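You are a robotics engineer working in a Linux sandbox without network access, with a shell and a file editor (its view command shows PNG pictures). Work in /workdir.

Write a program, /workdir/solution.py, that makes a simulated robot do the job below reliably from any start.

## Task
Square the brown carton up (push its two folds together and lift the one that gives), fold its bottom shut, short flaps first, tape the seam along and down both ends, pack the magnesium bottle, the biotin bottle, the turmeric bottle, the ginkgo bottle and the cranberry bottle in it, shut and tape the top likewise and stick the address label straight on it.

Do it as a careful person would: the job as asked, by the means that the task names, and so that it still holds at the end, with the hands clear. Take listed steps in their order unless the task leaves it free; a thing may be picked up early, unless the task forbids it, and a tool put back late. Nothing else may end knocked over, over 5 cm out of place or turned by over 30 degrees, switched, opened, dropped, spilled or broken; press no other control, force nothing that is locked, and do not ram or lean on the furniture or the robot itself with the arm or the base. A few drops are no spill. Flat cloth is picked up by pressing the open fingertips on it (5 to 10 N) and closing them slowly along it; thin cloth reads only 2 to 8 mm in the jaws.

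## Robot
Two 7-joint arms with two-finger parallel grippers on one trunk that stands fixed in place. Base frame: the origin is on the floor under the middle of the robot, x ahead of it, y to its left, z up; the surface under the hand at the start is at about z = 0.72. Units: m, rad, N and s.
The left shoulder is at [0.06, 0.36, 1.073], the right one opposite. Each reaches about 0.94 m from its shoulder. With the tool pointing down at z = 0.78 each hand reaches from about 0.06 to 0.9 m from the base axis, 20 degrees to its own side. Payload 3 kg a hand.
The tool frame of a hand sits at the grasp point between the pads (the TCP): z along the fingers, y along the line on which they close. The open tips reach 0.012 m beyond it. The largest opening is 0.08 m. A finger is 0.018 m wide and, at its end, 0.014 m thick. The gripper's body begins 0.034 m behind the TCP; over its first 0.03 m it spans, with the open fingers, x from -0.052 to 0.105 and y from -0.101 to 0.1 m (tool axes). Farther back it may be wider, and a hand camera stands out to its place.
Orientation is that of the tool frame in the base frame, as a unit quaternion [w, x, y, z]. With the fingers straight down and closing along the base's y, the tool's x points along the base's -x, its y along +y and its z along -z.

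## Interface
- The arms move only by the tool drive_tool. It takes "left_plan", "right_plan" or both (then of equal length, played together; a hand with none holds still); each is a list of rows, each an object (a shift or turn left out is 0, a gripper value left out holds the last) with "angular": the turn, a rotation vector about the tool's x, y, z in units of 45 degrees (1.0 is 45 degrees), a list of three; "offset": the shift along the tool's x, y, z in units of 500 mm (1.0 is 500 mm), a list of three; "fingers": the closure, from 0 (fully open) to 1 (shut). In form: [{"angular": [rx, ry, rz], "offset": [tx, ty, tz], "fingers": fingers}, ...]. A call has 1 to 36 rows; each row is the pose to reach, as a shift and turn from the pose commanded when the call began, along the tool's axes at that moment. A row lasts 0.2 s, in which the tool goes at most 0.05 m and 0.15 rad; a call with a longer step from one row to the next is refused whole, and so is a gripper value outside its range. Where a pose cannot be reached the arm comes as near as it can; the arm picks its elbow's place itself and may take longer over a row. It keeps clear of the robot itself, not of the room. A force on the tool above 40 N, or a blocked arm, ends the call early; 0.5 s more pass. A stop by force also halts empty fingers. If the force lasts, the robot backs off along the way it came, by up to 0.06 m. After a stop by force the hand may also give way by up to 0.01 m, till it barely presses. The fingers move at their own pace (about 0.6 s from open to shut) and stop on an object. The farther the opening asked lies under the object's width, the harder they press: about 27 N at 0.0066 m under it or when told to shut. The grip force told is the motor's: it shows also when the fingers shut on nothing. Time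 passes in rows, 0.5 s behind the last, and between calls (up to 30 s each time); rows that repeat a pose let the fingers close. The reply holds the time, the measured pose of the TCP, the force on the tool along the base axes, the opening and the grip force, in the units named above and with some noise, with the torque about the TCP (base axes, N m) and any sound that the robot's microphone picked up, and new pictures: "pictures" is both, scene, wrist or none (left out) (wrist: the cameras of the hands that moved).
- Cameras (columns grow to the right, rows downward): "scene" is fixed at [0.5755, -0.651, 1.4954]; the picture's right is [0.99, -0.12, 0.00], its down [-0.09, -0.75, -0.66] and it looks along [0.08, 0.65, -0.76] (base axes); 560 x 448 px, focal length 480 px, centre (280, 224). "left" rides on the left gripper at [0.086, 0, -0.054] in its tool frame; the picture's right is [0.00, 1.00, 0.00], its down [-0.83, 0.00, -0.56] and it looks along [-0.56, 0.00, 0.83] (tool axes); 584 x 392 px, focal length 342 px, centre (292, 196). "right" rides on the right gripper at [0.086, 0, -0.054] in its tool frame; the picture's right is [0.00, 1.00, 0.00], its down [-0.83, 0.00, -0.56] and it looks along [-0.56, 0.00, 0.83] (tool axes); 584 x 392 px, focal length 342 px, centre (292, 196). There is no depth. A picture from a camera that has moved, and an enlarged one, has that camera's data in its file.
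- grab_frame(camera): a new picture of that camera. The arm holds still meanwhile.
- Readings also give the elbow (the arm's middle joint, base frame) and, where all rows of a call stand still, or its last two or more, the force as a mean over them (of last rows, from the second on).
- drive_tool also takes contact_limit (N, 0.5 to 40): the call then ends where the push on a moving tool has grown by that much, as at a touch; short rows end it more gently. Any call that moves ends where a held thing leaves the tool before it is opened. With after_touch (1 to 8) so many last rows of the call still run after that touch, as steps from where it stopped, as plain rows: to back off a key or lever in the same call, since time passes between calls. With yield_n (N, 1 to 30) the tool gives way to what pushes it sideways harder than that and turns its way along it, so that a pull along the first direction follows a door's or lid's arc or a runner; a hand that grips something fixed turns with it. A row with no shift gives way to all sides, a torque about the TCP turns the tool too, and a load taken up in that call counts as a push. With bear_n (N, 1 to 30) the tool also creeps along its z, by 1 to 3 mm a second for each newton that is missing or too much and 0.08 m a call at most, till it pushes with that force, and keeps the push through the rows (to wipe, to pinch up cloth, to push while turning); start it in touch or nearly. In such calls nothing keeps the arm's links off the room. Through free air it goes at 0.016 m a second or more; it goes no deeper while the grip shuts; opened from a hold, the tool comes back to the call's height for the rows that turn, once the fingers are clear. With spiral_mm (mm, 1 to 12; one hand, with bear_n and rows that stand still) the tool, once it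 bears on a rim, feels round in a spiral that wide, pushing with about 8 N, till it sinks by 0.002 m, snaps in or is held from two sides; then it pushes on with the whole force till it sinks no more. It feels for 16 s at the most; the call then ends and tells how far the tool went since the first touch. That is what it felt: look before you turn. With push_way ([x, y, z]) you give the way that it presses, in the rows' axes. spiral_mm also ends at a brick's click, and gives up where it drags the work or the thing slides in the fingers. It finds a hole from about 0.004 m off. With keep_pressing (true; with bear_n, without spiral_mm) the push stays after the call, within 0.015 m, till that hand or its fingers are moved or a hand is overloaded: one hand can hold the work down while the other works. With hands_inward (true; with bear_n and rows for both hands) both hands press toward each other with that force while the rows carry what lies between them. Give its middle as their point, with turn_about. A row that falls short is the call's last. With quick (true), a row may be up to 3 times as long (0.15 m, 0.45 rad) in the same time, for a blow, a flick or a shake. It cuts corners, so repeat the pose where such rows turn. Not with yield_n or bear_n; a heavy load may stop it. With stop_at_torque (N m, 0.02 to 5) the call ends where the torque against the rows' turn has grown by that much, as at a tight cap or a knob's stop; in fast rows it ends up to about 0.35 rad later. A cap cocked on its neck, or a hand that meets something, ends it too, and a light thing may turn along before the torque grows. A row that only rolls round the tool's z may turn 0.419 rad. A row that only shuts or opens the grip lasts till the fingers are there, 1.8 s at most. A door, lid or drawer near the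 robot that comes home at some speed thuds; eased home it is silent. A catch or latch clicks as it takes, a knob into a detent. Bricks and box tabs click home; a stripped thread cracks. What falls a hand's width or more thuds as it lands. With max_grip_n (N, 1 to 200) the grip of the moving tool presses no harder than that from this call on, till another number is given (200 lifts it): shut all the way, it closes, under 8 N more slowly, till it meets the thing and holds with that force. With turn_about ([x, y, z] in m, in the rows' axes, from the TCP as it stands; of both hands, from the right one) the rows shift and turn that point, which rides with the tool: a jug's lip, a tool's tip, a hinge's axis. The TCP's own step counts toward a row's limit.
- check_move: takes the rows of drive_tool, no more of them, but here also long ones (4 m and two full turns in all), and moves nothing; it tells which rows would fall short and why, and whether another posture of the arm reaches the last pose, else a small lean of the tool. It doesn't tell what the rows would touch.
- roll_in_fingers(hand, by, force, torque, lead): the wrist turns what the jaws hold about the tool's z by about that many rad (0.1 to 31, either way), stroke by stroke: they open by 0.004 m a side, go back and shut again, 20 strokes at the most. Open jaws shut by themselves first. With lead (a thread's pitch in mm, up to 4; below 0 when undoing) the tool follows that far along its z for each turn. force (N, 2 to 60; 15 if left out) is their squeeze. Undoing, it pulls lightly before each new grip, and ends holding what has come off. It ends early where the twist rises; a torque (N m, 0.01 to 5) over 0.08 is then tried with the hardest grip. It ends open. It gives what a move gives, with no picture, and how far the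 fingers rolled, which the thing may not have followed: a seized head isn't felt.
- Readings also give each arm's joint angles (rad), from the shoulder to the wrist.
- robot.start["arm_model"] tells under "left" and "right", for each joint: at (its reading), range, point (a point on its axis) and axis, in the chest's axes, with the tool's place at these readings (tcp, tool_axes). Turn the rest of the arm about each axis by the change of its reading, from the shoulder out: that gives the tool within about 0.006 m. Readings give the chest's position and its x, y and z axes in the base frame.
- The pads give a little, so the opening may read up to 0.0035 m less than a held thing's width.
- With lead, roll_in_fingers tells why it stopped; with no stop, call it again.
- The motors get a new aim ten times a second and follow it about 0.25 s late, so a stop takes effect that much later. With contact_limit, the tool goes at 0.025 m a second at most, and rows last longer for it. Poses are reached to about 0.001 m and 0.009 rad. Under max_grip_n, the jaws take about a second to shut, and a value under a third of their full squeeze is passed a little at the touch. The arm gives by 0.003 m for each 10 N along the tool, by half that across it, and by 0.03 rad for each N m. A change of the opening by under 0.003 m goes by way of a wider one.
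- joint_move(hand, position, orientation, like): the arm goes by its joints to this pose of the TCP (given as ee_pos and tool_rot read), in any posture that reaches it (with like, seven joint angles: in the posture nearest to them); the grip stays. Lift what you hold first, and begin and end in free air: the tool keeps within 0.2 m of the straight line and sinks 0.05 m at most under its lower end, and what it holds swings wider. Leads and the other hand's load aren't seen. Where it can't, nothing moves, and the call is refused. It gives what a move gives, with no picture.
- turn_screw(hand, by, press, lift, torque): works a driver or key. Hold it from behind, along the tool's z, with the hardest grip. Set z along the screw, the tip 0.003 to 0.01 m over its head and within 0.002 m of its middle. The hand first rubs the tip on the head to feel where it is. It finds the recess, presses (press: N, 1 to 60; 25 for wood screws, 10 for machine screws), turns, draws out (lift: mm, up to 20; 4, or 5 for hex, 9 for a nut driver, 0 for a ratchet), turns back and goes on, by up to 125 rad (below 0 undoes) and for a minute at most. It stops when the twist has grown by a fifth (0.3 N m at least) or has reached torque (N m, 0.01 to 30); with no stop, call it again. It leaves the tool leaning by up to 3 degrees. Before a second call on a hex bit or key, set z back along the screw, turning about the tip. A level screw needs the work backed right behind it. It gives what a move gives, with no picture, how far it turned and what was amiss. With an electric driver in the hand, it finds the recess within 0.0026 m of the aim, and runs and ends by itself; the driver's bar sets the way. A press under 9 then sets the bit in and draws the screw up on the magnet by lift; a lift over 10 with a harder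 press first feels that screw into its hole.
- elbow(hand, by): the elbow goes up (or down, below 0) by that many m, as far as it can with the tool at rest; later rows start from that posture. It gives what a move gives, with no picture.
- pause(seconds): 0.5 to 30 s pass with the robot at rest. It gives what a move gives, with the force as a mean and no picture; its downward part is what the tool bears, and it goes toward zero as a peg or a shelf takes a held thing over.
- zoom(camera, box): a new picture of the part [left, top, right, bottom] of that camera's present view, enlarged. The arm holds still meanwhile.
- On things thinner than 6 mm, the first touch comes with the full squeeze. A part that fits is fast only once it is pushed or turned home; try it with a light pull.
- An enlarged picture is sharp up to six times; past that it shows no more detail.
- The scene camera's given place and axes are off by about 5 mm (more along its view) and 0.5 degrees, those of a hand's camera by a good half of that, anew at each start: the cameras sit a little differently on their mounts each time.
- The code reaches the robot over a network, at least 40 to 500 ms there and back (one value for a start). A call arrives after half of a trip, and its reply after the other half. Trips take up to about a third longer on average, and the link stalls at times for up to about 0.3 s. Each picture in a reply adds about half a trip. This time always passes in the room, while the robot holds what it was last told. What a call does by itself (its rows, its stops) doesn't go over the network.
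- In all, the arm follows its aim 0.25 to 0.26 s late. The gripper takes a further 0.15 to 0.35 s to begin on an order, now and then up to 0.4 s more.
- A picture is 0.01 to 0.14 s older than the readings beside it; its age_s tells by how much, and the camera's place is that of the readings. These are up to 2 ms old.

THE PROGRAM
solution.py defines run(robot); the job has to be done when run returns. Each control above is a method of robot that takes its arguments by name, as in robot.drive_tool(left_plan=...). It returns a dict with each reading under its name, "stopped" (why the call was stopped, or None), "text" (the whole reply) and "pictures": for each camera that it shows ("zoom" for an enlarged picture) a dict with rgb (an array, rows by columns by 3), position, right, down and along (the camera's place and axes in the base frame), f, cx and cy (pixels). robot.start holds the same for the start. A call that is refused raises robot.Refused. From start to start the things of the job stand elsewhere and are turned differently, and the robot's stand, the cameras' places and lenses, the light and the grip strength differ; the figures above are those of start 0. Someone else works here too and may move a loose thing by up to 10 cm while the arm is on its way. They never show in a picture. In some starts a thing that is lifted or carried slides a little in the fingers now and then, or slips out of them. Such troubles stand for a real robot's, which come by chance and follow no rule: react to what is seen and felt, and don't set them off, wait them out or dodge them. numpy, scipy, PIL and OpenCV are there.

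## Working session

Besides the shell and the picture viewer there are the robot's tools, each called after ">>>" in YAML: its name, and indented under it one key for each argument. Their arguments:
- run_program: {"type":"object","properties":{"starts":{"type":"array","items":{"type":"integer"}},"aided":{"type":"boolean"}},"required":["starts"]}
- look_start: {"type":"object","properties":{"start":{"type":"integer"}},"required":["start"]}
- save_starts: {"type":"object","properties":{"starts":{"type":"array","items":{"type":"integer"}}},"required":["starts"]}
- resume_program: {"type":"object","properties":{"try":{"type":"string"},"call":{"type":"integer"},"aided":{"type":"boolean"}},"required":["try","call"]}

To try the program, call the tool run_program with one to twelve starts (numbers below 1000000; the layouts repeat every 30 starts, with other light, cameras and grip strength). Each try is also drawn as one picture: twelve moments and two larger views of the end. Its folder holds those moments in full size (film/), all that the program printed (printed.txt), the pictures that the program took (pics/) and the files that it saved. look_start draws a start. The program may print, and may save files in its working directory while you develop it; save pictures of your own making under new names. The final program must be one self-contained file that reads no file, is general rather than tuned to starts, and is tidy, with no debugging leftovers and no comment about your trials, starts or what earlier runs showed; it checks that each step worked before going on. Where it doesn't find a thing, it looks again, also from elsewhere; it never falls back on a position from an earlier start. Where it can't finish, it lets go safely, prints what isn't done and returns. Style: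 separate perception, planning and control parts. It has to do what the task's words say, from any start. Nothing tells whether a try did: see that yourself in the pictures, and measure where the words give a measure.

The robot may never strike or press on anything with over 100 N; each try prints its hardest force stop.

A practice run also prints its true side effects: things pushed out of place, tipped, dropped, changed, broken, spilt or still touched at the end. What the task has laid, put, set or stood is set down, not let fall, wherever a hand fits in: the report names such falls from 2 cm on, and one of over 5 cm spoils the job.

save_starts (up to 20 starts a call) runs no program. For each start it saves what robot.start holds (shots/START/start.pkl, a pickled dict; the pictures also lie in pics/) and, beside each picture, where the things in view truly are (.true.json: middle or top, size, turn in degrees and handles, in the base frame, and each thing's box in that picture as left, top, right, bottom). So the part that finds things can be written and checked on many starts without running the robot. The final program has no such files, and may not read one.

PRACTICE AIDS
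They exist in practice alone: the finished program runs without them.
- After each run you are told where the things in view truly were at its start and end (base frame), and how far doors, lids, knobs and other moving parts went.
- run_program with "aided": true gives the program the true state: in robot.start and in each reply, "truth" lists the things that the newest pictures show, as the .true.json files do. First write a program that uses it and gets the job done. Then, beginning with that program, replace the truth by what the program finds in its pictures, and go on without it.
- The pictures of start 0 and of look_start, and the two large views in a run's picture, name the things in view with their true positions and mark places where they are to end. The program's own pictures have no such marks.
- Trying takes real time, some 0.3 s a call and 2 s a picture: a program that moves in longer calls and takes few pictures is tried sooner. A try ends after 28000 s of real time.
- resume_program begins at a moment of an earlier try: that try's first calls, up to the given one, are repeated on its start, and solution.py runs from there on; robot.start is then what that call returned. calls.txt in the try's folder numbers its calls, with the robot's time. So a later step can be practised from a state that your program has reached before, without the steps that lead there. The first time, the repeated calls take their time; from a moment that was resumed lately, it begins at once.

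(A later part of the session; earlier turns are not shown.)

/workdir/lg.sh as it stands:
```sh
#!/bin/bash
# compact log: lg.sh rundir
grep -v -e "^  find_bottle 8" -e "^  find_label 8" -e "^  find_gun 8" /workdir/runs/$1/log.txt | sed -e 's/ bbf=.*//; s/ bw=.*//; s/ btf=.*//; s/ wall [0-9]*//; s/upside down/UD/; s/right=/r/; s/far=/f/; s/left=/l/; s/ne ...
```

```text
truly, parts that move: brown carton back bottom flap turns from 90 (shut) to 0 (open) degrees: 0 at the start, -1.5 to 90.3 on the way, 90 at the end; brown carton right bottom flap turns from 90 (shut) to 0 (open) degrees: -0 at the start, -0 to 91.6 on the way, 89.7 at the end; brown carton front bottom flap turns from 90 (shut) to 0 (open) degrees: 0 at the start, -1.5 to 90.3 on the way, 90 at the end; brown carton left bottom flap turns from 90 (shut) to 0 (open) degrees: 0 at the start, 0 to 91.1 on the way, 89.7 at the end; brown carton back wall turns from 90 (shut) to 0 (open) degrees: 178 at the start, 45 to 178 on the way, 92.4 at the end; brown carton right wall turns from 90 (shut) to 0 (open) degrees: 2 at the start, 2 to 135 on the way, 87.6 at the end; brown carton left wall turns from 90 (shut) to 0 (open) degrees: 2 at the start, 2 to 88.3 on the way, 87.6 at the end; brown carton left top flap turns from 90 (shut) to 0 (open) degrees: 0 at the start, 0 to 0 on the way, 0 at the end
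Trying again: injected
Trying again: injected
Trying again: there is no room to take the turmeric bottle
Trying again: there is no room to take the turmeric bottle
Trying again: there is no room to take the turmeric bottle
Trying again: there is no room to take the turmeric bottle

start 3: the program ran to its end; ended at 1970 s after 1101 calls; force stops 0; side effects: none; picture: runs/087_start3/film.png
truly, at the start (base frame, m): brown carton middle [0.701, -0.097, 0.722], turned -100.0 degrees; magnesium bottle middle [0.617, 0.143, 0.764], turned -88.0 degrees; brown carton inside top [0.652, -0.088, 0.798], turned -100.0 degrees; biotin bottle middle [0.625, 0.22, 0.758], turned -115.0 degrees; turmeric bottle middle [0.733, 0.113, 0.763], turned -68.0 degrees; ginkgo bottle middle [0.73, 0.216, 0.761], turned -88.0 degrees; cranberry bottle middle [0.838, 0.04, 0.762], turned -92.0 degrees; address label middle [0.936, 0.243, 0.795], turned -58.0 degrees; brown carton back bottom flap middle [0.584, -0.229, 0.731], turned to 0.0 degrees (shut 90.0, open 0.0); brown carton back wall middle [0.677, -0.244, 0.731], turned to 178.0 degrees (shut 90.0, open 0.0); brown carton front bottom flap middle [0.609, -0.081, 0.722], turned to 0.0 degrees (shut 90.0, open 0.0); brown carton back top flap middle [0.769, -0.26, 0.731], turned to 0.0 degrees (shut 90.0, open 0.0); brown carton left bottom flap middle [0.618, -0.052, 0.728], turned to 0.0 degrees (shut 90.0, open 0.0); brown carton left wall middle [0.706, -0.067, 0.728], turned to 2.0 degrees (shut 90.0, open 0.0); display hook middle [0.721, 0.363, 0.755], turned -90.0 degrees; brown carton front top flap middle [0.794, -0.112, 0.722], turned to 0.0 degrees (shut 90.0, open 0.0)
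truly, at the end (base frame, m): brown carton middle [0.623, -0.046, 0.777], turned 0.0 degrees; magnesium bottle middle [0.627, -0.125, 0.768], turned -90.0 degrees; brown carton inside top [0.623, -0.123, 0.728], turned 0.0 degrees; biotin bottle middle [0.576, -0.151, 0.765], turned -116.0 degrees; turmeric bottle middle [0.733, 0.113, 0.763], turned -68.0 degrees; ginkgo bottle middle [0.73, 0.216, 0.761], turned -88.0 degrees; cranberry bottle middle [0.787, 0.11, 0.762], turned -92.0 degrees; address label middle [0.936, 0.243, 0.795], turned -58.0 degrees; brown carton left top flap middle [0.52, -0.124, 0.867], turned to 0.0 degrees (shut 90.0, open 0.0); brown carton front top flap middle [0.622, -0.008, 0.836], turned to -86.3 degrees (shut 90.0, open 0.0); brown carton back top flap middle [0.63, -0.238, 0.836], turned to -86.1 degrees (shut 90.0, open 0.0); brown carton left wall middle [0.519, -0.124, 0.777], turned to 87.6 degrees (shut 90.0, open 0.0); brown carton back wall middle [0.63, -0.2, 0.777], turned to 92.4 degrees (shut 90.0, open 0.0); brown carton right top flap middle [0.733, -0.122, 0.867], turned to -0.0 degrees (shut 90.0, open 0.0); brown carton left bottom flap middle [0.558, -0.122, 0.725], turned to 89.8 degrees (shut 90.0, open 0.0); brown carton front bottom flap middle [0.623, -0.085, 0.722], turned to 90.1 degrees (shut 90.0, open 0.0)
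truly, parts that move: brown carton back bottom flap turns from 90 (shut) to 0 (open) degrees: 0 at the start, -1.4 to 90.3 on the way, 90 at the end; brown carton back wall turns from 90 (shut) to 0 (open) degrees: 178 at the start, 45 to 178 on the way, 92.4 at the end; brown carton front bottom flap turns from 90 (shut) to 0 (open) degrees: 0 at the start, -1.5 to 90.3 on the way, 90.1 at the end; brown carton back top flap turns from 90 (shut) to 0 (open) degrees: 0 at the start, -158.8 to 2.6 on the way, -86.1 at the end; brown carton left bottom flap turns from 90 (shut) to 0 (open) degrees: 0 at the start, 0 to 91.6 on the way, 89.8 at the end; brown carton left wall turns from 90 (shut) to 0 (open) degrees: 2 at the start, 2 to 87.7 on the way, 87.6 at the end; brown carton front top flap turns from 90 (shut) to 0 (open) degrees: 0 at the start, -159.3 to 2 on the way, -86.3 at the end; brown carton left top flap turns from 90 (shut) to 0 (open) degrees: 0 at the start, 0 to 0 on the way, 0 at the end
Trying again: injected
Trying again: stopped in row 10 (left hand): the held thing left the tool; the commanded pose is now the measured one

start 4: the program ran to its end; ended at 730 s after 422 calls; force stops 0; side effects: none; picture: runs/087_start4/film.png
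truly, at the start (base frame, m): brown carton middle [0.692, -0.09, 0.722], turned -70.0 degrees; magnesium bottle middle [0.6, 0.132, 0.764], turned -85.0 degrees; brown carton inside top [0.646, -0.107, 0.798], turned -70.0 degrees; biotin bottle middle [0.628, 0.218, 0.758], turned -108.0 degrees; turmeric bottle middle [0.716, 0.114, 0.763], turned -73.0 degrees; ginkgo bottle middle [0.747, 0.254, 0.761], turned -74.0 degrees; cranberry bottle middle [0.834, 0.028, 0.762], turned -78.0 degrees; address label middle [0.929, 0.211, 0.795], turned -79.0 degrees; brown carton back bottom flap middle [0.656, -0.263, 0.731], turned to 0.0 degrees (shut 90.0, open 0.0); brown carton front bottom flap middle [0.604, -0.122, 0.722], turned to 0.0 degrees (shut 90.0, open 0.0); brown carton left bottom flap middle [0.598, -0.092, 0.728], turned to 0.0 degrees (shut 90.0, open 0.0); brown carton right bottom flap middle [0.67, -0.29, 0.724], turned to -0.0 degrees (shut 90.0, open 0.0); display hook middle [0.721, 0.363, 0.755], turned -90.0 degrees; stand post middle [0.815, 0.375, 0.809], turned -90.0 degrees; display hook middle [0.721, 0.415, 0.755], turned -90.0 degrees; brown carton back wall middle [0.744, -0.23, 0.731], turned to 178.0 degrees (shut 90.0, open 0.0)
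truly, at the end (base frame, m): brown carton middle [0.629, -0.05, 0.777], turned -3.0 degrees; magnesium bottle middle [0.626, -0.125, 0.768], turned -75.0 degrees; biotin bottle middle [0.579, -0.155, 0.765], turned -109.0 degrees; turmeric bottle middle [0.582, -0.097, 0.77], turned -75.0 degrees; ginkgo bottle middle [0.673, -0.156, 0.768], turned -79.0 degrees; cranberry bottle middle [0.677, -0.102, 0.769], turned -81.0 degrees; address label middle [0.929, 0.211, 0.795], turned -79.0 degrees; brown carton left top flap middle [0.522, -0.122, 0.867], turned to 0.1 degrees (shut 90.0, open 0.0); brown carton back top flap middle [0.626, -0.241, 0.835], turned to -86.4 degrees (shut 90.0, open 0.0); brown carton front top flap middle [0.631, -0.012, 0.835], turned to -86.7 degrees (shut 90.0, open 0.0); brown carton left wall middle [0.522, -0.122, 0.777], turned to 87.6 degrees (shut 90.0, open 0.0); brown carton back wall middle [0.628, -0.203, 0.777], turned to 92.4 degrees (shut 90.0, open 0.0); brown carton right top flap middle [0.735, -0.131, 0.867], turned to -0.0 degrees (shut 90.0, open 0.0); brown carton front bottom flap middle [0.627, -0.088, 0.722], turned to 90.0 degrees (shut 90.0, open 0.0); brown carton back bottom flap middle [0.63, -0.165, 0.722], turned to 90.0 degrees (shut 90.0, open 0.0); brown carton right wall middle [0.735, -0.132, 0.777], turned to 87.6 degrees (shut 90.0, open 0.0)
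truly, parts that move: brown carton back bottom flap turns from 90 (shut) to 0 (open) degrees: 0 at the start, -1.7 to 90.3 on the way, 90 at the end; brown carton front bottom flap turns from 90 (shut) to 0 (open) degrees: 0 at the start, -1.7 to 90.3 on the way, 90 at the end; brown carton left bottom flap turns from 90 (shut) to 0 (open) degrees: 0 at the start, 0 to 91.6 on the way, 89.7 at the end; brown carton right bottom flap turns from 90 (shut) to 0 (open) degrees: -0 at the start, -0 to 92.5 on the way, 89.7 at the end; brown carton back wall turns from 90 (shut) to 0 (open) degrees: 178 at the start, 45 to 178 on the way, 92.4 at the end; brown carton left wall turns from 90 (shut) to 0 (open) degrees: 2 at the start, 2 to 87.8 on the way, 87.6 at the end; brown carton left top flap turns from 90 (shut) to 0 (open) degrees: 0 at the start, 0 to 0.1 on the way, 0.1 at the end; brown carton front top flap turns from 90 (shut) to 0 (open) degrees: 0 at the start, -159.8 to 1.8 on the way, -86.7 at the end
Trying again: stopped in row 7 (left hand): the held thing left the tool; the commanded pose is now the measured one

start 5: the program ran to its end; ended at 1132 s after 614 calls; force stops 0; side effects: none; picture: runs/087_start5/film.png
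truly, at the start (base frame, m): brown carton middle [0.708, -0.083, 0.722], turned -91.0 degrees; magnesium bottle middle [0.616, 0.142, 0.764], turned -96.0 degrees; brown carton inside top [0.659, -0.082, 0.798], turned -91.0 degrees; biotin bottle middle [0.671, 0.218, 0.758], turned -86.0 degrees; turmeric bottle middle [0.696, 0.104, 0.763], turned -62.0 degrees; ginkgo bottle middle [0.756, 0.234, 0.761], turned -69.0 degrees; cranberry bottle middle [0.793, 0.077, 0.762], turned -64.0 degrees; address label middle [0.912, 0.233, 0.795], turned -97.0 degrees; display hook middle [0.721, 0.363, 0.755], turned -90.0 degrees; brown carton back bottom flap middle [0.612, -0.232, 0.731], turned to 0.0 degrees (shut 90.0, open 0.0); display hook middle [0.721, 0.415, 0.755], turned -90.0 degrees; stand post middle [0.815, 0.375, 0.809], turned -90.0 degrees; brown carton front bottom flap middle [0.614, -0.082, 0.722], turned to 0.0 degrees (shut 90.0, open 0.0); brown carton right bottom flap middle [0.615, -0.262, 0.724], turned to -0.0 degrees (shut 90.0, open 0.0); brown carton left bottom flap middle [0.619, -0.052, 0.728], turned to 0.0 degrees (shut 90.0, open 0.0); display hook middle [0.721, 0.467, 0.755], turned -90.0 degrees
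truly, at the end (base frame, m): brown carton middle [0.621, -0.047, 0.777], turned 0.0 degrees; magnesium bottle middle [0.622, -0.126, 0.767], turned -97.0 degrees; biotin bottle middle [0.725, 0.193, 0.741], turned -130.0 degrees; turmeric bottle middle [0.571, -0.162, 0.77], turned 115.0 degrees; ginkgo bottle middle [0.573, -0.096, 0.768], turned -68.0 degrees; cranberry bottle middle [0.793, 0.077, 0.762], turned -64.0 degrees; address label middle [0.912, 0.233, 0.795], turned -97.0 degrees; brown carton left top flap middle [0.517, -0.123, 0.867], turned to 0.0 degrees (shut 90.0, open 0.0); brown carton front top flap middle [0.621, -0.009, 0.836], turned to -86.3 degrees (shut 90.0, open 0.0); brown carton back top flap middle [0.626, -0.238, 0.835], turned to -87.4 degrees (shut 90.0, open 0.0); brown carton left wall middle [0.517, -0.123, 0.777], turned to 87.6 degrees (shut 90.0, open 0.0); brown carton back wall middle [0.626, -0.2, 0.777], turned to 92.4 degrees (shut 90.0, open 0.0); brown carton right top flap middle [0.73, -0.124, 0.867], turned to -0.0 degrees (shut 90.0, open 0.0); brown carton left bottom flap middle [0.555, -0.122, 0.725], turned to 89.7 degrees (shut 90.0, open 0.0); brown carton front bottom flap middle [0.621, -0.085, 0.722], turned to 90.0 degrees (shut 90.0, open 0.0); brown carton back bottom flap middle [0.627, -0.162, 0.722], turned to 90.0 degrees (shut 90.0, open 0.0)
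truly, parts that move: brown carton back bottom flap turns from 90 (shut) to 0 (open) degrees: 0 at the start, -1.5 to 90.3 on the way, 90 at the end; brown carton front bottom flap turns from 90 (shut) to 0 (open) degrees: 0 at the start, -1.5 to 90.3 on the way, 90 at the end; brown carton right bottom flap turns from 90 (shut) to 0 (open) degrees: -0 at the start, -0 to 92.1 on the way, 89.7 at the end; brown carton left bottom flap turns from 90 (shut) to 0 (open) degrees: 0 at the start, 0 to 91.5 on the way, 89.7 at the end; brown carton back wall turns from 90 (shut) to 0 (open) degrees: 178 at the start, 45 to 178 on the way, 92.4 at the end; brown carton right wall turns from 90 (shut) to 0 (open) degrees: 2 at the start, 2 to 135 on the way, 87.6 at the end; brown carton left wall turns from 90 (shut) to 0 (open) degrees: 2 at the start, 2 to 87.8 on the way, 87.6 at the end; brown carton left top flap turns from 90 (shut) to 0 (open) degrees: 0 at the start, 0 to 0 on the way, 0 at the end
Trying again: injected
Trying again: injected
Trying again: the fingers did not catch the turmeric bottle

start 6: the program ran to its end; ended at 708 s after 378 calls; force stops 0; side effects: order magnesium on the floor; order magnesium was dropped, not set down; picture: runs/087_start6/film.png
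truly, at the start (base frame, m): brown carton middle [0.685, -0.04, 0.722], turned -89.0 degrees; magnesium bottle middle [0.606, 0.142, 0.764], turned -87.0 degrees; brown carton inside top [0.636, -0.041, 0.798], turned -89.0 degrees; biotin bottle middle [0.669, 0.266, 0.758], turned -89.0 degrees; turmeric bottle middle [0.723, 0.12, 0.763], turned -66.0 degrees; ginkgo bottle middle [0.744, 0.243, 0.761], turned -76.0 degrees; cranberry bottle middle [0.825, 0.176, 0.762], turned -101.0 degrees; address label middle [0.941, 0.172, 0.795], turned -98.0 degrees; brown carton back bottom flap middle [0.595, -0.192, 0.731], turned to 0.0 degrees (shut 90.0, open 0.0); brown carton back wall middle [0.689, -0.189, 0.731], turned to 178.0 degrees (shut 90.0, open 0.0); brown carton front bottom flap middle [0.592, -0.042, 0.722], turned to 0.0 degrees (shut 90.0, open 0.0); brown carton left bottom flap middle [0.595, -0.012, 0.728], turned to 0.0 degrees (shut 90.0, open 0.0); brown carton left wall middle [0.685, -0.01, 0.728], turned to 2.0 degrees (shut 90.0, open 0.0); brown carton back top flap middle [0.783, -0.187, 0.731], turned to 0.0 degrees (shut 90.0, open 0.0); display hook middle [0.721, 0.363, 0.755], turned -90.0 degrees; brown carton front top flap middle [0.779, -0.037, 0.722], turned to 0.0 degrees (shut 90.0, open 0.0)
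truly, at the end (base frame, m): brown carton middle [0.641, -0.155, 0.777], turned 0.0 degrees; magnesium bottle middle [0.385, -0.008, 0.024], turned 86.0 degrees; brown carton inside top [0.641, -0.232, 0.728], turned 0.0 degrees; biotin bottle middle [0.669, 0.266, 0.758], turned -89.0 degrees; turmeric bottle middle [0.723, 0.12, 0.763], turned -66.0 degrees; ginkgo bottle middle [0.744, 0.243, 0.761], turned -76.0 degrees; cranberry bottle middle [0.825, 0.176, 0.762], turned -101.0 degrees; address label middle [0.941, 0.172, 0.795], turned -98.0 degrees; brown carton front top flap middle [0.641, -0.117, 0.835], turned to -87.1 degrees (shut 90.0, open 0.0); brown carton left top flap middle [0.538, -0.232, 0.867], turned to 0.1 degrees (shut 90.0, open 0.0); brown carton right top flap middle [0.751, -0.231, 0.867], turned to -0.0 degrees (shut 90.0, open 0.0); brown carton left wall middle [0.538, -0.232, 0.777], turned to 87.5 degrees (shut 90.0, open 0.0); brown carton back top flap middle [0.648, -0.347, 0.836], turned to -86.1 degrees (shut 90.0, open 0.0); brown carton right wall middle [0.751, -0.232, 0.777], turned to 87.5 degrees (shut 90.0, open 0.0); brown carton front bottom flap middle [0.641, -0.193, 0.722], turned to 90.0 degrees (shut 90.0, open 0.0); brown carton back wall middle [0.648, -0.308, 0.777], turned to 92.5 degrees (shut 90.0, open 0.0)
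truly, parts that move: brown carton back bottom flap turns from 90 (shut) to 0 (open) degrees: 0 at the start, -1.5 to 90.3 on the way, 90 at the end; brown carton back wall turns from 90 (shut) to 0 (open) degrees: 178 at the start, 45 to 178 on the way, 92.5 at the end; brown carton front bottom flap turns from 90 (shut) to 0 (open) degrees: 0 at the start, -1.5 to 90.3 on the way, 90 at the end; brown carton left bottom flap turns from 90 (shut) to 0 (open) degrees: 0 at the start, 0 to 91.9 on the way, 89.7 at the end; brown carton left wall turns from 90 (shut) to 0 (open) degrees: 2 at the start, 2 to 87.7 on the way, 87.5 at the end; brown carton back top flap turns from 90 (shut) to 0 (open) degrees: 0 at the start, -157.9 to 2.1 on the way, -86.1 at the end; brown carton front top flap turns from 90 (shut) to 0 (open) degrees: 0 at the start, -159.5 to 2 on the way, -87.1 at the end; brown carton left top flap turns from 90 (shut) to 0 (open) degrees: 0 at the start, 0 to 0.1 on the way, 0.1 at the end
Trying again: injected
Giving up: the magnesium bottle is nowhere to be seen
Not done: packing the magnesium bottle; packing the biotin bottle; packing the turmeric bottle; packing the ginkgo bottle; packing the cranberry bottle; shutting and taping the top; sticking the label on

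start 7: the program ran to its end; ended at 1084 s after 551 calls; force stops 1, the hardest at 40 N; side effects: none; picture: runs/087_start7/film.png
truly, at the start (base frame, m): brown carton middle [0.744, -0.03, 0.722], turned -93.0 degrees; magnesium bottle middle [0.607, 0.13, 0.764], turned -75.0 degrees; brown carton inside top [0.694, -0.027, 0.798], turned -93.0 degrees; biotin bottle middle [0.685, 0.232, 0.758], turned -102.0 degrees; turmeric bottle middle [0.7, 0.128, 0.763], turned -59.0 degrees; ginkgo bottle middle [0.766, 0.242, 0.761], turned -114.0 degrees; cranberry bottle middle [0.824, 0.147, 0.762], turned -115.0 degrees; address label middle [0.935, 0.201, 0.795], turned -80.0 degrees; display hook middle [0.721, 0.363, 0.755], turned -90.0 degrees; stand post middle [0.815, 0.375, 0.809], turned -90.0 degrees; brown carton back bottom flap middle [0.643, -0.175, 0.731], turned to 0.0 degrees (shut 90.0, open 0.0); display hook middle [0.721, 0.415, 0.755], turned -90.0 degrees; brown carton right bottom flap middle [0.645, -0.205, 0.724], turned to -0.0 degrees (shut 90.0, open 0.0); stand post middle [0.815, 0.455, 0.809], turned -90.0 degrees; brown carton front bottom flap middle [0.65, -0.025, 0.722], turned to 0.0 degrees (shut 90.0, open 0.0); brown carton back wall middle [0.737, -0.179, 0.731], turned to 178.0 degrees (shut 90.0, open 0.0)
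truly, at the end (base frame, m): brown carton middle [0.624, -0.048, 0.777], turned 0.0 degrees; magnesium bottle middle [0.627, -0.123, 0.767], turned -76.0 degrees; brown carton inside top [0.624, -0.125, 0.728], turned 0.0 degrees; biotin bottle middle [0.575, -0.154, 0.765], turned -102.0 degrees; turmeric bottle middle [0.578, -0.096, 0.77], turned -58.0 degrees; ginkgo bottle middle [0.677, -0.159, 0.768], turned 90.0 degrees; cranberry bottle middle [0.675, -0.097, 0.769], turned -116.0 degrees; address label middle [0.935, 0.201, 0.795], turned -80.0 degrees; brown carton left top flap middle [0.521, -0.126, 0.867], turned to 0.0 degrees (shut 90.0, open 0.0); brown carton front top flap middle [0.624, -0.01, 0.835], turned to -86.9 degrees (shut 90.0, open 0.0); brown carton back top flap middle [0.631, -0.24, 0.835], turned to -87.0 degrees (shut 90.0, open 0.0); brown carton left wall middle [0.521, -0.126, 0.777], turned to 87.7 degrees (shut 90.0, open 0.0); brown carton back wall middle [0.631, -0.202, 0.777], turned to 92.3 degrees (shut 90.0, open 0.0); brown carton right top flap middle [0.734, -0.125, 0.867], turned to -0.0 degrees (shut 90.0, open 0.0); brown carton left bottom flap middle [0.559, -0.124, 0.725], turned to 89.7 degrees (shut 90.0, open 0.0); brown carton front bottom flap middle [0.624, -0.087, 0.722], turned to 90.0 degrees (shut 90.0, open 0.0)
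truly, parts that move: brown carton back bottom flap turns from 90 (shut) to 0 (open) degrees: 0 at the start, -1.5 to 90.3 on the way, 90 at the end; brown carton right bottom flap turns from 90 (shut) to 0 (open) degrees: -0 at the start, -0.1 to 91.8 on the way, 89.7 at the end; brown carton front bottom flap turns from 90 (shut) to 0 (open) degrees: 0 at the start, -1.5 to 90.3 on the way, 90 at the end; brown carton back wall turns from 90 (shut) to 0 (open) degrees: 178 at the start, 45 to 178 on the way, 92.3 at the end; brown carton left bottom flap turns from 90 (shut) to 0 (open) degrees: 0 at the start, 0 to 91.7 on the way, 89.7 at the end; brown carton right wall turns from 90 (shut) to 0 (open) degrees: 2 at the start, 2 to 135 on the way, 87.7 at the end; brown carton left wall turns from 90 (shut) to 0 (open) degrees: 2 at the start, 2 to 87.8 on the way, 87.7 at the end; brown carton left top flap turns from 90 (shut) to 0 (open) degrees: 0 at the start, 0 to 0 on the way, 0 at the end
Trying again: stopped in row 14 (left hand): the force on the tool passed its limit at 40 N (the readings are from after the stop); the commanded pose is now the measured one
Trying again: injected
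Trying again: injected

start 8: the program ran to its end; ended at 715 s after 401 calls; force stops 0; side effects: none; picture: runs/087_start8/film.png
truly, at the start (base frame, m): brown carton middle [0.704, -0.089, 0.722], turned -96.0 degrees; magnesium bottle middle [0.6, 0.138, 0.764], turned -98.0 degrees; brown carton inside top [0.655, -0.084, 0.798], turned -96.0 degrees; biotin bottle middle [0.618, 0.222, 0.758], turned -91.0 degrees; turmeric bottle middle [0.677, 0.09, 0.763], turned -30.0 degrees; ginkgo bottle middle [0.736, 0.253, 0.761], turned -81.0 degrees; cranberry bottle middle [0.768, 0.13, 0.762], turned -61.0 degrees; address label middle [0.925, 0.161, 0.795], turned -115.0 degrees; display hook middle [0.721, 0.363, 0.755], turned -90.0 degrees; stand post middle [0.815, 0.375, 0.809], turned -90.0 degrees; display hook middle [0.721, 0.415, 0.755], turned -90.0 degrees; stand post middle [0.815, 0.455, 0.809], turned -90.0 degrees; brown carton back bottom flap middle [0.596, -0.229, 0.731], turned to 0.0 degrees (shut 90.0, open 0.0); display hook middle [0.721, 0.467, 0.755], turned -90.0 degrees; brown carton right bottom flap middle [0.597, -0.259, 0.724], turned to -0.0 degrees (shut 90.0, open 0.0); brown carton back wall middle [0.69, -0.238, 0.731], turned to 178.0 degrees (shut 90.0, open 0.0)
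truly, at the end (base frame, m): brown carton middle [0.623, -0.042, 0.777], turned -2.0 degrees; magnesium bottle middle [0.624, -0.117, 0.767], turned -100.0 degrees; biotin bottle middle [0.572, -0.148, 0.765], turned -90.0 degrees; turmeric bottle middle [0.577, -0.091, 0.77], turned -34.0 degrees; ginkgo bottle middle [0.669, -0.147, 0.768], turned -81.0 degrees; cranberry bottle middle [0.672, -0.093, 0.769], turned -64.0 degrees; address label middle [0.925, 0.161, 0.795], turned -115.0 degrees; brown carton left top flap middle [0.517, -0.116, 0.867], turned to 0.1 degrees (shut 90.0, open 0.0); brown carton back top flap middle [0.623, -0.234, 0.834], turned to -88.0 degrees (shut 90.0, open 0.0); brown carton front top flap middle [0.624, -0.004, 0.835], turned to -87.0 degrees (shut 90.0, open 0.0); brown carton left wall middle [0.517, -0.116, 0.777], turned to 87.5 degrees (shut 90.0, open 0.0); brown carton back wall middle [0.624, -0.196, 0.777], turned to 92.5 degrees (shut 90.0, open 0.0); brown carton right top flap middle [0.73, -0.122, 0.867], turned to -0.0 degrees (shut 90.0, open 0.0); brown carton left bottom flap middle [0.555, -0.115, 0.725], turned to 89.7 degrees (shut 90.0, open 0.0); brown carton front bottom flap middle [0.622, -0.08, 0.722], turned to 90.0 degrees (shut 90.0, open 0.0); brown carton back bottom flap middle [0.626, -0.158, 0.722], turned to 90.0 degrees (shut 90.0, open 0.0)
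truly, parts that move: brown carton back bottom flap turns from 90 (shut) to 0 (open) degrees: 0 at the start, -1.5 to 90.3 on the way, 90 at the end; brown carton right bottom flap turns from 90 (shut) to 0 (open) degrees: -0 at the start, -0 to 92.1 on the way, 89.7 at the end; brown carton back wall turns from 90 (shut) to 0 (open) degrees: 178 at the start, 45 to 178 on the way, 92.5 at the end; brown carton left bottom flap turns from 90 (shut) to 0 (open) degrees: 0 at the start, 0 to 91.6 on the way, 89.7 at the end; brown carton right wall turns from 90 (shut) to 0 (open) degrees: 2 at the start, 2 to 135 on the way, 87.5 at the end; brown carton front bottom flap turns from 90 (shut) to 0 (open) degrees: 0 at the start, -1.5 to 90.3 on the way, 90 at the end; brown carton left wall turns from 90 (shut) to 0 (open) degrees: 2 at the start, 2 to 87.9 on the way, 87.5 at the end; brown carton back top flap turns from 90 (shut) to 0 (open) degrees: 0 at the start, -165.6 to 2.6 on the way, -88 at the end
Trying again: injected

start 9: the program ran to its end; ended at 738 s after 457 calls; force stops 0; side effects: order biotin was dropped, not set down; biotin bottle was let fall 15 cm into its place; picture: runs/087_start9/film.png
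truly, at the start (base frame, m): brown carton middle [0.684, -0.042, 0.722], turned -71.0 degrees; magnesium bottle middle [0.606, 0.123, 0.764], turned -65.0 degrees; brown carton inside top [0.637, -0.058, 0.798], turned -71.0 degrees; biotin bottle middle [0.704, 0.239, 0.758], turned -109.0 degrees; turmeric bottle middle [0.715, 0.125, 0.763], turned -65.0 degrees; ginkgo bottle middle [0.79, 0.197, 0.761], turned -81.0 degrees; cranberry bottle middle [0.866, 0.064, 0.762], turned -100.0 degrees; address label middle [0.913, 0.213, 0.795], turned -111.0 degrees; display hook middle [0.721, 0.363, 0.755], turned -90.0 degrees; stand post middle [0.815, 0.375, 0.809], turned -90.0 degrees; brown carton back bottom flap middle [0.643, -0.214, 0.731], turned to 0.0 degrees (shut 90.0, open 0.0); display hook middle [0.721, 0.415, 0.755], turned -90.0 degrees; brown carton right bottom flap middle [0.657, -0.241, 0.724], turned to -0.0 degrees (shut 90.0, open 0.0); brown carton front bottom flap middle [0.595, -0.072, 0.722], turned to 0.0 degrees (shut 90.0, open 0.0); brown carton left bottom flap middle [0.589, -0.043, 0.728], turned to 0.0 degrees (shut 90.0, open 0.0); display hook middle [0.721, 0.467, 0.755], turned -90.0 degrees
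truly, at the end (base frame, m): brown carton middle [0.622, -0.046, 0.777], turned -1.0 degrees; magnesium bottle middle [0.624, -0.118, 0.768], turned -67.0 degrees; biotin bottle middle [0.746, 0.196, 0.741], turned -171.0 degrees; turmeric bottle middle [0.575, -0.145, 0.77], turned -65.0 degrees; ginkgo bottle middle [0.578, -0.092, 0.768], turned 144.0 degrees; cranberry bottle middle [0.657, 0.165, 0.762], turned -116.0 degrees; address label middle [0.913, 0.213, 0.795], turned -111.0 degrees; brown carton left top flap middle [0.517, -0.122, 0.867], turned to 0.1 degrees (shut 90.0, open 0.0); brown carton front top flap middle [0.622, -0.008, 0.836], turned to -86.0 degrees (shut 90.0, open 0.0); brown carton back top flap middle [0.625, -0.238, 0.835], turned to -87.6 degrees (shut 90.0, open 0.0); brown carton left wall middle [0.517, -0.122, 0.777], turned to 87.8 degrees (shut 90.0, open 0.0); brown carton back wall middle [0.626, -0.2, 0.777], turned to 92.2 degrees (shut 90.0, open 0.0); brown carton right top flap middle [0.731, -0.124, 0.867], turned to -0.0 degrees (shut 90.0, open 0.0); brown carton left bottom flap middle [0.555, -0.121, 0.725], turned to 89.7 degrees (shut 90.0, open 0.0); brown carton front bottom flap middle [0.621, -0.084, 0.722], turned to 90.1 degrees (shut 90.0, open 0.0); brown carton back bottom flap middle [0.626, -0.161, 0.722], turned to 90.0 degrees (shut 90.0, open 0.0)
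truly, parts that move: brown carton back bottom flap turns from 90 (shut) to 0 (open) degrees: 0 at the start, -1.5 to 90.3 on the way, 90 at the end; brown carton right bottom flap turns from 90 (shut) to 0 (open) degrees: -0 at the start, -0 to 91.9 on the way, 89.7 at the end; brown carton front bottom flap turns from 90 (shut) to 0 (open) degrees: 0 at the start, -1.5 to 90.3 on the way, 90.1 at the end; brown carton left bottom flap turns from 90 (shut) to 0 (open) degrees: 0 at the start, 0 to 91.1 on the way, 89.7 at the end; brown carton left wall turns from 90 (shut) to 0 (open) degrees: 2 at the start, 2 to 87.9 on the way, 87.8 at the end; brown carton back wall turns from 90 (shut) to 0 (open) degrees: 178 at the start, 45 to 178 on the way, 92.2 at the end; brown carton right wall turns from 90 (shut) to 0 (open) degrees: 2 at the start, 2 to 135 on the way, 87.8 at the end; brown carton left top flap turns from 90 (shut) to 0 (open) degrees: 0 at the start, 0 to 0.1 on the way, 0.1 at the end
Trying again: injected
Trying again: injected
```

```bash
cd /workdir; for s in 3 5 9; do echo == $s; ./lg.sh 087_start$s 150 | awk '/INJECT|left the/{f=1} f' | cut -c1-130 | head -48; done
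```

```text
== 3
INJECT 22 cranberry [0.792 0.133 0.95 ]
PRINT Trying again: injected
  see 32 lying x=0.702 y=-0.097 yaw=-10 c3 r0 f0 l0 n0 sup 0.99 err [ 1.  0. -0.] 0
STEP find_slipped_bottle call 32 t=50
  find_bottle 37 cranberry stance=upright x=0.786 y=0.109 yaw=0 floor=1 err [-1. -1.]
  find_bottle 41 magnesium stance=upright x=0.618 y=0.142 yaw=0 floor=1 err [ 1. -1.]
  find_bottle 41 biotin stance=upright x=0.626 y=0.219 yaw=0 floor=1 err [ 1. -1.]
  find_bottle 41 turmeric stance=upright x=0.734 y=0.112 yaw=0 floor=1 err [ 1. -1.]
  find_bottle 41 ginkgo stance=upright x=0.729 y=0.215 yaw=0 floor=1 err [-1. -1.]
  see 47 lying x=0.702 y=-0.096 yaw=-10 c3 r0 f0 l0 n0 sup 0.99 err [ 1.  1. -0.] 0
STEP draw_near call 47 t=69
  see 60 lying x=0.631 y=-0.105 yaw=-2 c3 r0 f0 l0 n0 sup 0.97 err [-0. -0. -0.] -0
STEP push_folds call 60 t=89
  see 89 lying x=0.631 y=-0.120 yaw=-2 c17 r0 f0 l0 n0 sup 0.99 err [-0.  0. -0.] -0
STEP square_up call 89 t=135
  see 106 lying x=0.630 y=-0.121 yaw=-2 c83 r0 f0 l0 n0 sup 0.99 err [-1. -2. -0.] 0
  see 115 UD x=0.689 y=-0.122 yaw=-90 c81 r-1 f1 l1 n2 sup 0.89 err [-0.  1.  0.] -0
STEP fold_bottom_in call 115 t=189
  see 130 UD x=0.681 y=-0.123 yaw=-91 c86 r-5 f85 l24 n85 sup 0.76 err [2. 1. 0.] -0
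STEP fold_bottom_in call 130 t=221
  see 145 UD x=0.679 y=-0.123 yaw=-91 c87 r-3 f88 l44 n88 sup 0.82 err [1. 0. 0.] -0
STEP slide call 145 t=254
  see 159 UD x=0.654 y=-0.116 yaw=-180 c88 r0 f88 l42 n88 sup 0.87 err [-1.  0.  0.] 0
STEP fold_bottom_shut call 159 t=280
  see 175 UD x=0.655 y=-0.120 yaw=0 c88 r50 f88 l42 n88 sup 0.80 err [-1. -1.  0.] 0
STEP seal call 175 t=312
  see 182 UD x=0.655 y=-0.120 yaw=1 c88 r90 f88 l90 n88 sup 0.91 err [1. 2. 0.] -0
  find_gun 185 red tape gun x=0.843 y=-0.427 yaw=7 
  seat 193 -2.8 [-28.1  17.2   3.7]
  seat 196 -2.4 [-27.4  16.6   4.7]
  roll 199 10 6 [-2. -1.  0.] grip 33
  roll 209 11 10 [ 0. -1. -2.] grip 33
  roll 223 24 19 [ 8. -1. -4.] grip 33
  TEXT 249 tear_off:1392 heard: snap
  see 263 UD x=0.655 y=-0.118 yaw=2 c88 r91 f88 l90 n88 sup 0.93 err [ 3. -3.  0.] -0
  see 270 UD x=0.654 y=-0.116 yaw=2 c88 r89 f88 l85 n88 sup 0.81 err [ 0. -1.  0.] -0
STEP tip_over call 270 t=450
  see 287 on end x=0.689 y=-0.181 yaw=1 c92 r0 f0 l0 n0 sup 0.91 err [-0. -1. -1.] 1
STEP stand_upright call 287 t=485
  see 302 upright x=0.626 y=-0.123 yaw=-0 c93 r1 f1 l0 n-1 sup 0.94 err [-1. -1.  0.] -0
STEP spread_flaps call 302 t=516
  see 312 upright x=0.627 y=-0.122 yaw=-0 c92 r-86 f1 l-86 n-0 sup 0.95 err [ 0. -1.  0.] -0
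STEP pack call 312 t=543
  find_bottle 315 magnesium stance=upright x=0.616 y=0.142 yaw=0 floor=1 err [-1. -1.]
  see 320 upright x=0.626 y=-0.123 yaw=-0 c92 r-85 f1 l-86 n-0 sup 0.99 err [-0. -1.  0.] -0 fbf=90 ftf=-87 lbf=90 lw=88 rbf=90 rw
  TEXT 321 is_free:2124 heard: thud stopped in row 10 (left hand): the held thing left the tool; the commanded pose is now the mea
PRINT Trying again: stopped in row 10 (left hand): the held thing left the tool; the commanded pose is now the measured one
  see 328 upright x=0.627 y=-0.122 yaw=-0 c92 r-86 f1 l-86 n-1 sup 0.91 err [-0. -1.  0.] -0
== 5
INJECT 329 biotin [0.664 0.186 0.95 ]
PRINT Trying again: injected
  see 339 upright x=0.626 y=-0.121 yaw=0 c92 r-88 f2 l-86 n1 sup 0.92 err [-0.  1.  0.] 0
STEP find_slipped_bottle call 339 t=630
  inside 346 0 {'mag': [0.625, -0.123, 0.768], 'bio': [0.725, 0.193, 0.741], 'tur': [0.696, 0.103, 0.763], 'gin': [0.756, 0.234, 0
  find_bottle 353 biotin x=0.724 y=0.193 yaw=-37 stance=lying floor=1 err [-1. -0.] tilt 90
  find_bottle 357 biotin x=0.724 y=0.193 yaw=-40 stance=lying floor=1 err [-1. -0.] tilt 90
  find_bottle 361 turmeric stance=upright x=0.695 y=0.103 yaw=0 floor=1 err [-1.  0.]
  find_bottle 361 ginkgo stance=upright x=0.755 y=0.233 yaw=0 floor=1 err [-1. -1.]
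  find_bottle 361 cranberry stance=upright x=0.791 y=0.077 yaw=0 floor=1 err [-2.  0.]
  see 367 upright x=0.626 y=-0.121 yaw=-0 c92 r-88 f2 l-86 n1 sup 0.93 err [-0.  1.  0.] -0
STEP pack call 367 t=672
  find_bottle 371 turmeric stance=upright x=0.697 y=0.104 yaw=0 floor=1 err [1. 1.]
  see 376 upright x=0.626 y=-0.121 yaw=0 c92 r-88 f1 l-87 n0 sup 0.73 err [-1.  0.  0.] 0 fbf=90 ftf=-87 lbf=90 rbf=90 rw=88
INJECT 377 turmeric [0.657 0.019 0.95 ]
PRINT Trying again: injected
  see 387 upright x=0.626 y=-0.121 yaw=-0 c92 r-87 f2 l-87 n1 sup 0.90 err [-1.  1.  0.] -0
STEP find_slipped_bottle call 387 t=709
  inside 394 0 {'mag': [0.625, -0.123, 0.768], 'bio': [0.725, 0.193, 0.741], 'tur': [0.666, 0.011, 0.744], 'gin': [0.756, 0.234, 0
  find_bottle 401 turmeric None ([0.666, 0.011, 0.744], 90)
  find_bottle 405 turmeric x=0.661 y=0.020 yaw=84 stance=lying floor=1 err [-5.  9.] tilt 90
  find_bottle 409 turmeric None ([0.666, 0.011, 0.744], 90)
  find_bottle 413 turmeric x=0.666 y=0.014 yaw=91 stance=lying floor=1 err [-0.  3.] tilt 90
  find_bottle 417 turmeric None ([0.666, 0.011, 0.744], 90)
  find_bottle 421 turmeric None ([0.666, 0.011, 0.744], 90)
  see 440 upright x=0.644 y=-0.232 yaw=-0 c92 r-88 f2 l-87 n1 sup 0.90 err [0. 1. 0.] -0
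  find_bottle 445 turmeric x=0.665 y=0.011 yaw=92 stance=lying floor=1 err [-1.  0.] tilt 90
  find_bottle 449 biotin x=0.724 y=0.193 yaw=-40 stance=lying floor=1 err [-1. -0.] tilt 90
  find_bottle 449 ginkgo stance=upright x=0.755 y=0.233 yaw=0 floor=1 err [-1. -1.]
  find_bottle 449 cranberry stance=upright x=0.791 y=0.077 yaw=0 floor=1 err [-2.  0.]
  see 455 upright x=0.644 y=-0.232 yaw=-0 c92 r-88 f2 l-87 n1 sup 0.87 err [0. 1. 0.] -0
STEP pack call 455 t=821
  find_bottle 460 turmeric x=0.665 y=0.011 yaw=90 stance=lying floor=1 err [-1. -0.] tilt 90
  see 478 upright x=0.644 y=-0.232 yaw=-0 c92 r-87 f2 l-87 n1 sup 0.86 err [1. 1. 0.] -0
STEP drag call 478 t=873
  see 496 upright x=0.624 y=-0.126 yaw=-0 c92 r-88 f2 l-86 n2 sup 0.94 err [0. 0. 0.] -0
STEP pack call 496 t=908
  find_bottle 500 turmeric stance=upright x=0.622 y=0.116 yaw=0 floor=1 err [1. 2.]
PRINT Trying again: the fingers did not catch the turmeric
  see 512 upright x=0.624 y=-0.126 yaw=-0 c92 r-88 f2 l-87 n2 sup 0.88 err [-0.  1.  0.] -0
STEP pack call 512 t=938
  find_bottle 516 turmeric stance=upright x=0.615 y=0.052 yaw=0 floor=1 err [1. 2.]
  find_bottle 522 turmeric stance=upright x=0.615 y=0.050 yaw=0 floor=1 err [ 1. -0.]
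  find_bottle 526 turmeric stance=upright x=0.615 y=0.050 yaw=0 floor=1 err [ 1. -0.]
  see 532 upright x=0.624 y=-0.126 yaw=-0 c92 r-88 f2 l-86 n1 sup 0.88 err [-0.  0.  0.] -0
STEP drag call 532 t=972
  see 550 upright x=0.644 y=-0.231 yaw=-0 c92 r-87 f2 l-87 n1 sup 0.86 err [-1.  0.  0.] -0
STEP pack call 550 t=1009
== 9
INJECT 22 cranberry [0.807 0.096 0.95 ]
PRINT Trying again: injected
  see 32 lying x=0.685 y=-0.043 yaw=19 c3 r0 f0 l0 n0 sup 0.98 err [ 1. -1. -0.] -0
STEP find_slipped_bottle call 32 t=47
  find_bottle 37 cranberry stance=upright x=0.837 y=0.082 yaw=0 floor=1 err [ 1. -0.]
  find_bottle 41 magnesium stance=upright x=0.607 y=0.122 yaw=0 floor=1 err [ 1. -1.]
  find_bottle 41 biotin stance=upright x=0.705 y=0.238 yaw=0 floor=1 err [ 1. -1.]
  find_bottle 41 turmeric stance=upright x=0.716 y=0.124 yaw=0 floor=1 err [ 1. -1.]
  find_bottle 41 ginkgo stance=upright x=0.792 y=0.196 yaw=0 floor=1 err [ 2. -1.]
  see 47 lying x=0.685 y=-0.043 yaw=19 c3 r0 f0 l0 n0 sup 0.96 err [ 1. -1. -0.] -0
STEP make_room call 47 t=65
  find_bottle 51 cranberry stance=upright x=0.835 y=0.082 yaw=0 floor=1 err [-1. -0.]
  see 65 lying x=0.684 y=-0.042 yaw=19 c3 r0 f0 l0 n0 sup 0.95 err [ 0. -0. -0.] -0
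STEP draw_near call 65 t=98
  see 77 lying x=0.626 y=-0.102 yaw=0 c4 r0 f0 l0 n0 sup 0.98 err [ 0.  0. -0.] -1
STEP push_folds call 77 t=118
  see 105 lying x=0.628 y=-0.118 yaw=0 c17 r0 f0 l0 n0 sup 0.95 err [ 1. -0. -0.] -1
STEP square_up call 105 t=163
  see 122 lying x=0.630 y=-0.116 yaw=1 c84 r0 f0 l0 n0 sup 0.92 err [ 3.  0. -1.] -1
  see 131 UD x=0.681 y=-0.124 yaw=-91 c80 r-0 f-2 l-1 n-1 sup 0.90 err [1. 0. 0.] -1
STEP fold_bottom_in call 131 t=213
  see 146 UD x=0.677 y=-0.125 yaw=-92 c87 r-3 f85 l26 n85 sup 0.89 err [2. 1. 0.] 0
STEP fold_bottom_in call 146 t=244
  see 161 UD x=0.678 y=-0.126 yaw=-93 c87 r-3 f88 l44 n88 sup 0.87 err [1. 1. 0.] -1
STEP slide call 161 t=275
  see 175 UD x=0.655 y=-0.120 yaw=-181 c88 r-1 f88 l41 n88 sup 0.88 err [ 1. -0.  0.] -1
STEP fold_bottom_shut call 175 t=299
  see 191 UD x=0.655 y=-0.124 yaw=-0 c88 r45 f88 l41 n88 sup 0.88 err [ 1. -0.  0.] -0
STEP seal call 191 t=330
  see 198 UD x=0.656 y=-0.122 yaw=-1 c88 r90 f88 l89 n88 sup 0.98 err [1. 2. 0.] -1
  find_gun 201 red tape gun x=0.808 y=-0.401 yaw=11 
  seat 209 1.6 [-27.2  17.1   3.2]
  seat 212 3.1 [-28.1  17.    4.5]
  roll 215 14 6 [-14.  -2.   0.] grip 20
  roll 229 11 10 [-4. -2. -2.] grip 20
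  roll 243 30 19 [ 9. -2. -7.] grip 20
  TEXT 275 tear_off:1392 heard: snap
  see 289 UD x=0.656 y=-0.118 yaw=1 c87 r89 f88 l73 n88 sup 0.85 err [ 2. -1.  0.] 0
  see 296 UD x=0.655 y=-0.116 yaw=1 c88 r90 f88 l85 n88 sup 0.79 err [0. 1. 0.] -0
STEP tip_over call 296 t=472
  see 313 on end x=0.690 y=-0.180 yaw=0 c92 r0 f0 l0 n0 sup 0.88 err [-0. -1. -1.] 0
STEP stand_upright call 313 t=506
  see 328 upright x=0.624 y=-0.124 yaw=0 c93 r-1 f-2 l-1 n-0 sup 0.96 err [-1. -0.  0.] 0
STEP spread_flaps call 328 t=537
  see 338 upright x=0.625 y=-0.126 yaw=-0 c92 r-86 f-1 l-84 n-0 sup 0.94 err [-0. -1.  0.] -0
STEP pack call 338 t=562
  find_bottle 341 magnesium stance=upright x=0.606 y=0.122 yaw=0 floor=1 err [ 0. -1.]
  see 346 upright x=0.626 y=-0.122 yaw=-2 c94 r-89 f-0 l-86 n-0 sup 0.89 err [0. 4. 0.] -2 fbf=90 ftf=-86 lbf=90 lw=88 rbf=90 rw=8
```

```bash
cd /workdir; cat > pk.sh <<'E'
#!/bin/bash
./lg.sh $1 170 | awk '/STEP spread_flaps/{g=1} g&&/INJECT|left the|PRINT/{f=1} f' | grep -v "^  see\|Trying again: injected" | sed -e 's/stance=//; s/ floor=1//; s/  find_bottle/ fb/; s/ yaw=0 / /' | cut -c1-${2:-110}
E
chmod +x pk.sh; echo == 3; ./pk.sh 087_start3 | head -24; ./pk.sh 087_start3 | grep -c STEP; echo == 9; ./pk.sh 087_start9 200; echo == 5;  ./pk.sh 087_start5 | tail -12; echo == 2; ./pk.sh 087_start2 | head -40
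```

```text
== 3
  TEXT 321 is_free:2124 heard: thud stopped in row 10 (left hand): the held thing left the tool; the commanded
PRINT Trying again: stopped in row 10 (left hand): the held thing left the tool; the commanded pose is now the
STEP find_slipped_bottle call 328 t=565
  inside 335 0 {'mag': [0.629, 0.162, 0.764], 'bio': [0.625, 0.22, 0.758], 'tur': [0.733, 0.113, 0.763], 'gin'
 fb 342 magnesium upright x=0.630 y=0.160 err [ 1. -2.]
 fb 346 magnesium upright x=0.629 y=0.160 err [ 0. -2.]
 fb 350 biotin upright x=0.626 y=0.219 err [ 1. -1.]
 fb 350 turmeric upright x=0.735 y=0.112 err [ 2. -1.]
 fb 350 ginkgo upright x=0.728 y=0.215 err [-2. -1.]
 fb 350 cranberry upright x=0.785 y=0.109 err [-2. -1.]
STEP pack call 356 t=603
 fb 359 magnesium upright x=0.628 y=0.161 err [-1. -1.]
 fb 372 biotin upright x=0.626 y=0.221 err [1. 1.]
 fb 383 turmeric None ([0.733, 0.113, 0.763], 0)
 fb 389 turmeric upright x=0.734 y=0.111 err [ 1. -2.]
 fb 393 turmeric None ([0.733, 0.113, 0.763], 0)
 fb 399 turmeric upright x=0.735 y=0.111 err [ 2. -2.]
 fb 403 turmeric None ([0.733, 0.113, 0.763], 0)
 fb 409 turmeric upright x=0.733 y=0.111 err [ 0. -2.]
 fb 413 turmeric None ([0.733, 0.113, 0.763], 0)
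 fb 419 turmeric upright x=0.734 y=0.111 err [ 1. -2.]
 fb 423 turmeric None ([0.733, 0.113, 0.763], 0)
 fb 429 turmeric upright x=0.734 y=0.111 err [ 1. -2.]
 fb 433 turmeric None ([0.733, 0.113, 0.763], 0)
9
== 9
INJECT 360 biotin [0.693 0.206 0.95 ]
STEP find_slipped_bottle call 370 t=612
  inside 377 0 {'mag': [0.625, -0.121, 0.768], 'bio': [0.746, 0.196, 0.741], 'tur': [0.715, 0.122, 0.763], 'gin': [0.791, 0.198, 0.761], 'cra': [0.657, 0.165, 0.762]}
 fb 384 biotin x=0.748 y=0.195 yaw=-80 lying err [ 2. -1.] tilt 90
 fb 388 turmeric upright x=0.718 y=0.121 err [ 3. -1.]
 fb 388 ginkgo upright x=0.793 y=0.196 err [ 2. -2.]
 fb 388 cranberry upright x=0.658 y=0.164 err [ 1. -1.]
STEP pack call 394 t=644
 fb 398 turmeric upright x=0.715 y=0.121 err [ 0. -1.]
 fb 411 ginkgo upright x=0.792 y=0.197 err [ 1. -1.]
STEP pack call 427 t=707
STEP pack call 432 t=712
STEP pack call 437 t=717
STEP pack call 442 t=722
STEP pack call 447 t=727
STEP pack call 452 t=732
STEP pack call 457 t=737
STOPPED by dev
END t=737 calls 457
== 5
 fb 522 turmeric upright x=0.615 y=0.050 err [ 1. -0.]
 fb 526 turmeric upright x=0.615 y=0.050 err [ 1. -0.]
STEP drag call 532 t=972
STEP pack call 550 t=1009
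 fb 553 turmeric upright x=0.614 y=0.050 err [-0. -0.]
STEP drag call 566 t=1037
STEP pack call 584 t=1073
 fb 588 turmeric upright x=0.662 y=0.144 err [1. 0.]
 fb 599 ginkgo upright x=0.758 y=0.235 err [2. 1.]
STEP drag call 614 t=1131
STOPPED by dev
END t=1131 calls 614
== 2
INJECT 308 magnesium [ 0.619 -0.035  0.95 ]
STEP find_slipped_bottle call 318 t=547
  inside 325 0 {'mag': [0.619, -0.001, 0.875], 'bio': [0.603, 0.211, 0.758], 'tur': [0.709, 0.122, 0.763], 'gi
 fb 332 magnesium upright x=0.616 y=-0.000 err [-3.  1.]
 fb 336 biotin upright x=0.604 y=0.210 err [ 1. -1.]
 fb 336 turmeric upright x=0.710 y=0.121 err [ 1. -1.]
 fb 336 ginkgo upright x=0.622 y=0.134 err [ 1. -0.]
 fb 336 cranberry upright x=0.789 y=0.143 err [ 1. -2.]
STEP pack call 342 t=581
 fb 345 magnesium upright x=0.617 y=0.002 err [-2.  3.]
 fb 358 biotin upright x=0.601 y=0.212 err [-2.  1.]
 fb 369 turmeric upright x=0.707 y=0.123 err [-2.  1.]
INJECT 375 turmeric [0.657 0.039 0.95 ]
STEP find_slipped_bottle call 385 t=648
  inside 392 0 {'mag': [0.623, -0.138, 0.768], 'bio': [0.575, -0.163, 0.765], 'tur': [0.677, 0.025, 0.744], 'g
 fb 399 turmeric x=0.677 y=0.024 yaw=-96 lying err [ 0. -1.] tilt 90
 fb 403 ginkgo upright x=0.622 y=0.134 err [ 1. -0.]
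 fb 403 cranberry upright x=0.788 y=0.144 err [-0. -1.]
STEP drag call 409 t=680
STEP pack call 427 t=714
 fb 432 turmeric x=0.678 y=0.025 yaw=-95 lying err [ 1. -0.] tilt 90
PRINT Trying again: there is no room to take the turmeric
STEP pack call 438 t=728
 fb 443 turmeric x=0.679 y=0.024 yaw=-94 lying err [ 2. -1.] tilt 90
PRINT Trying again: there is no room to take the turmeric
STEP pack call 449 t=743
 fb 454 turmeric x=0.678 y=0.023 yaw=-94 lying err [ 1. -2.] tilt 90
PRINT Trying again: there is no room to take the turmeric
STEP pack call 460 t=757
 fb 465 turmeric x=0.678 y=0.023 yaw=-94 lying err [ 1. -2.] tilt 90
PRINT Trying again: there is no room to take the turmeric
STEP pack call 471 t=771
STOPPED by dev
END t=771 calls 471
```

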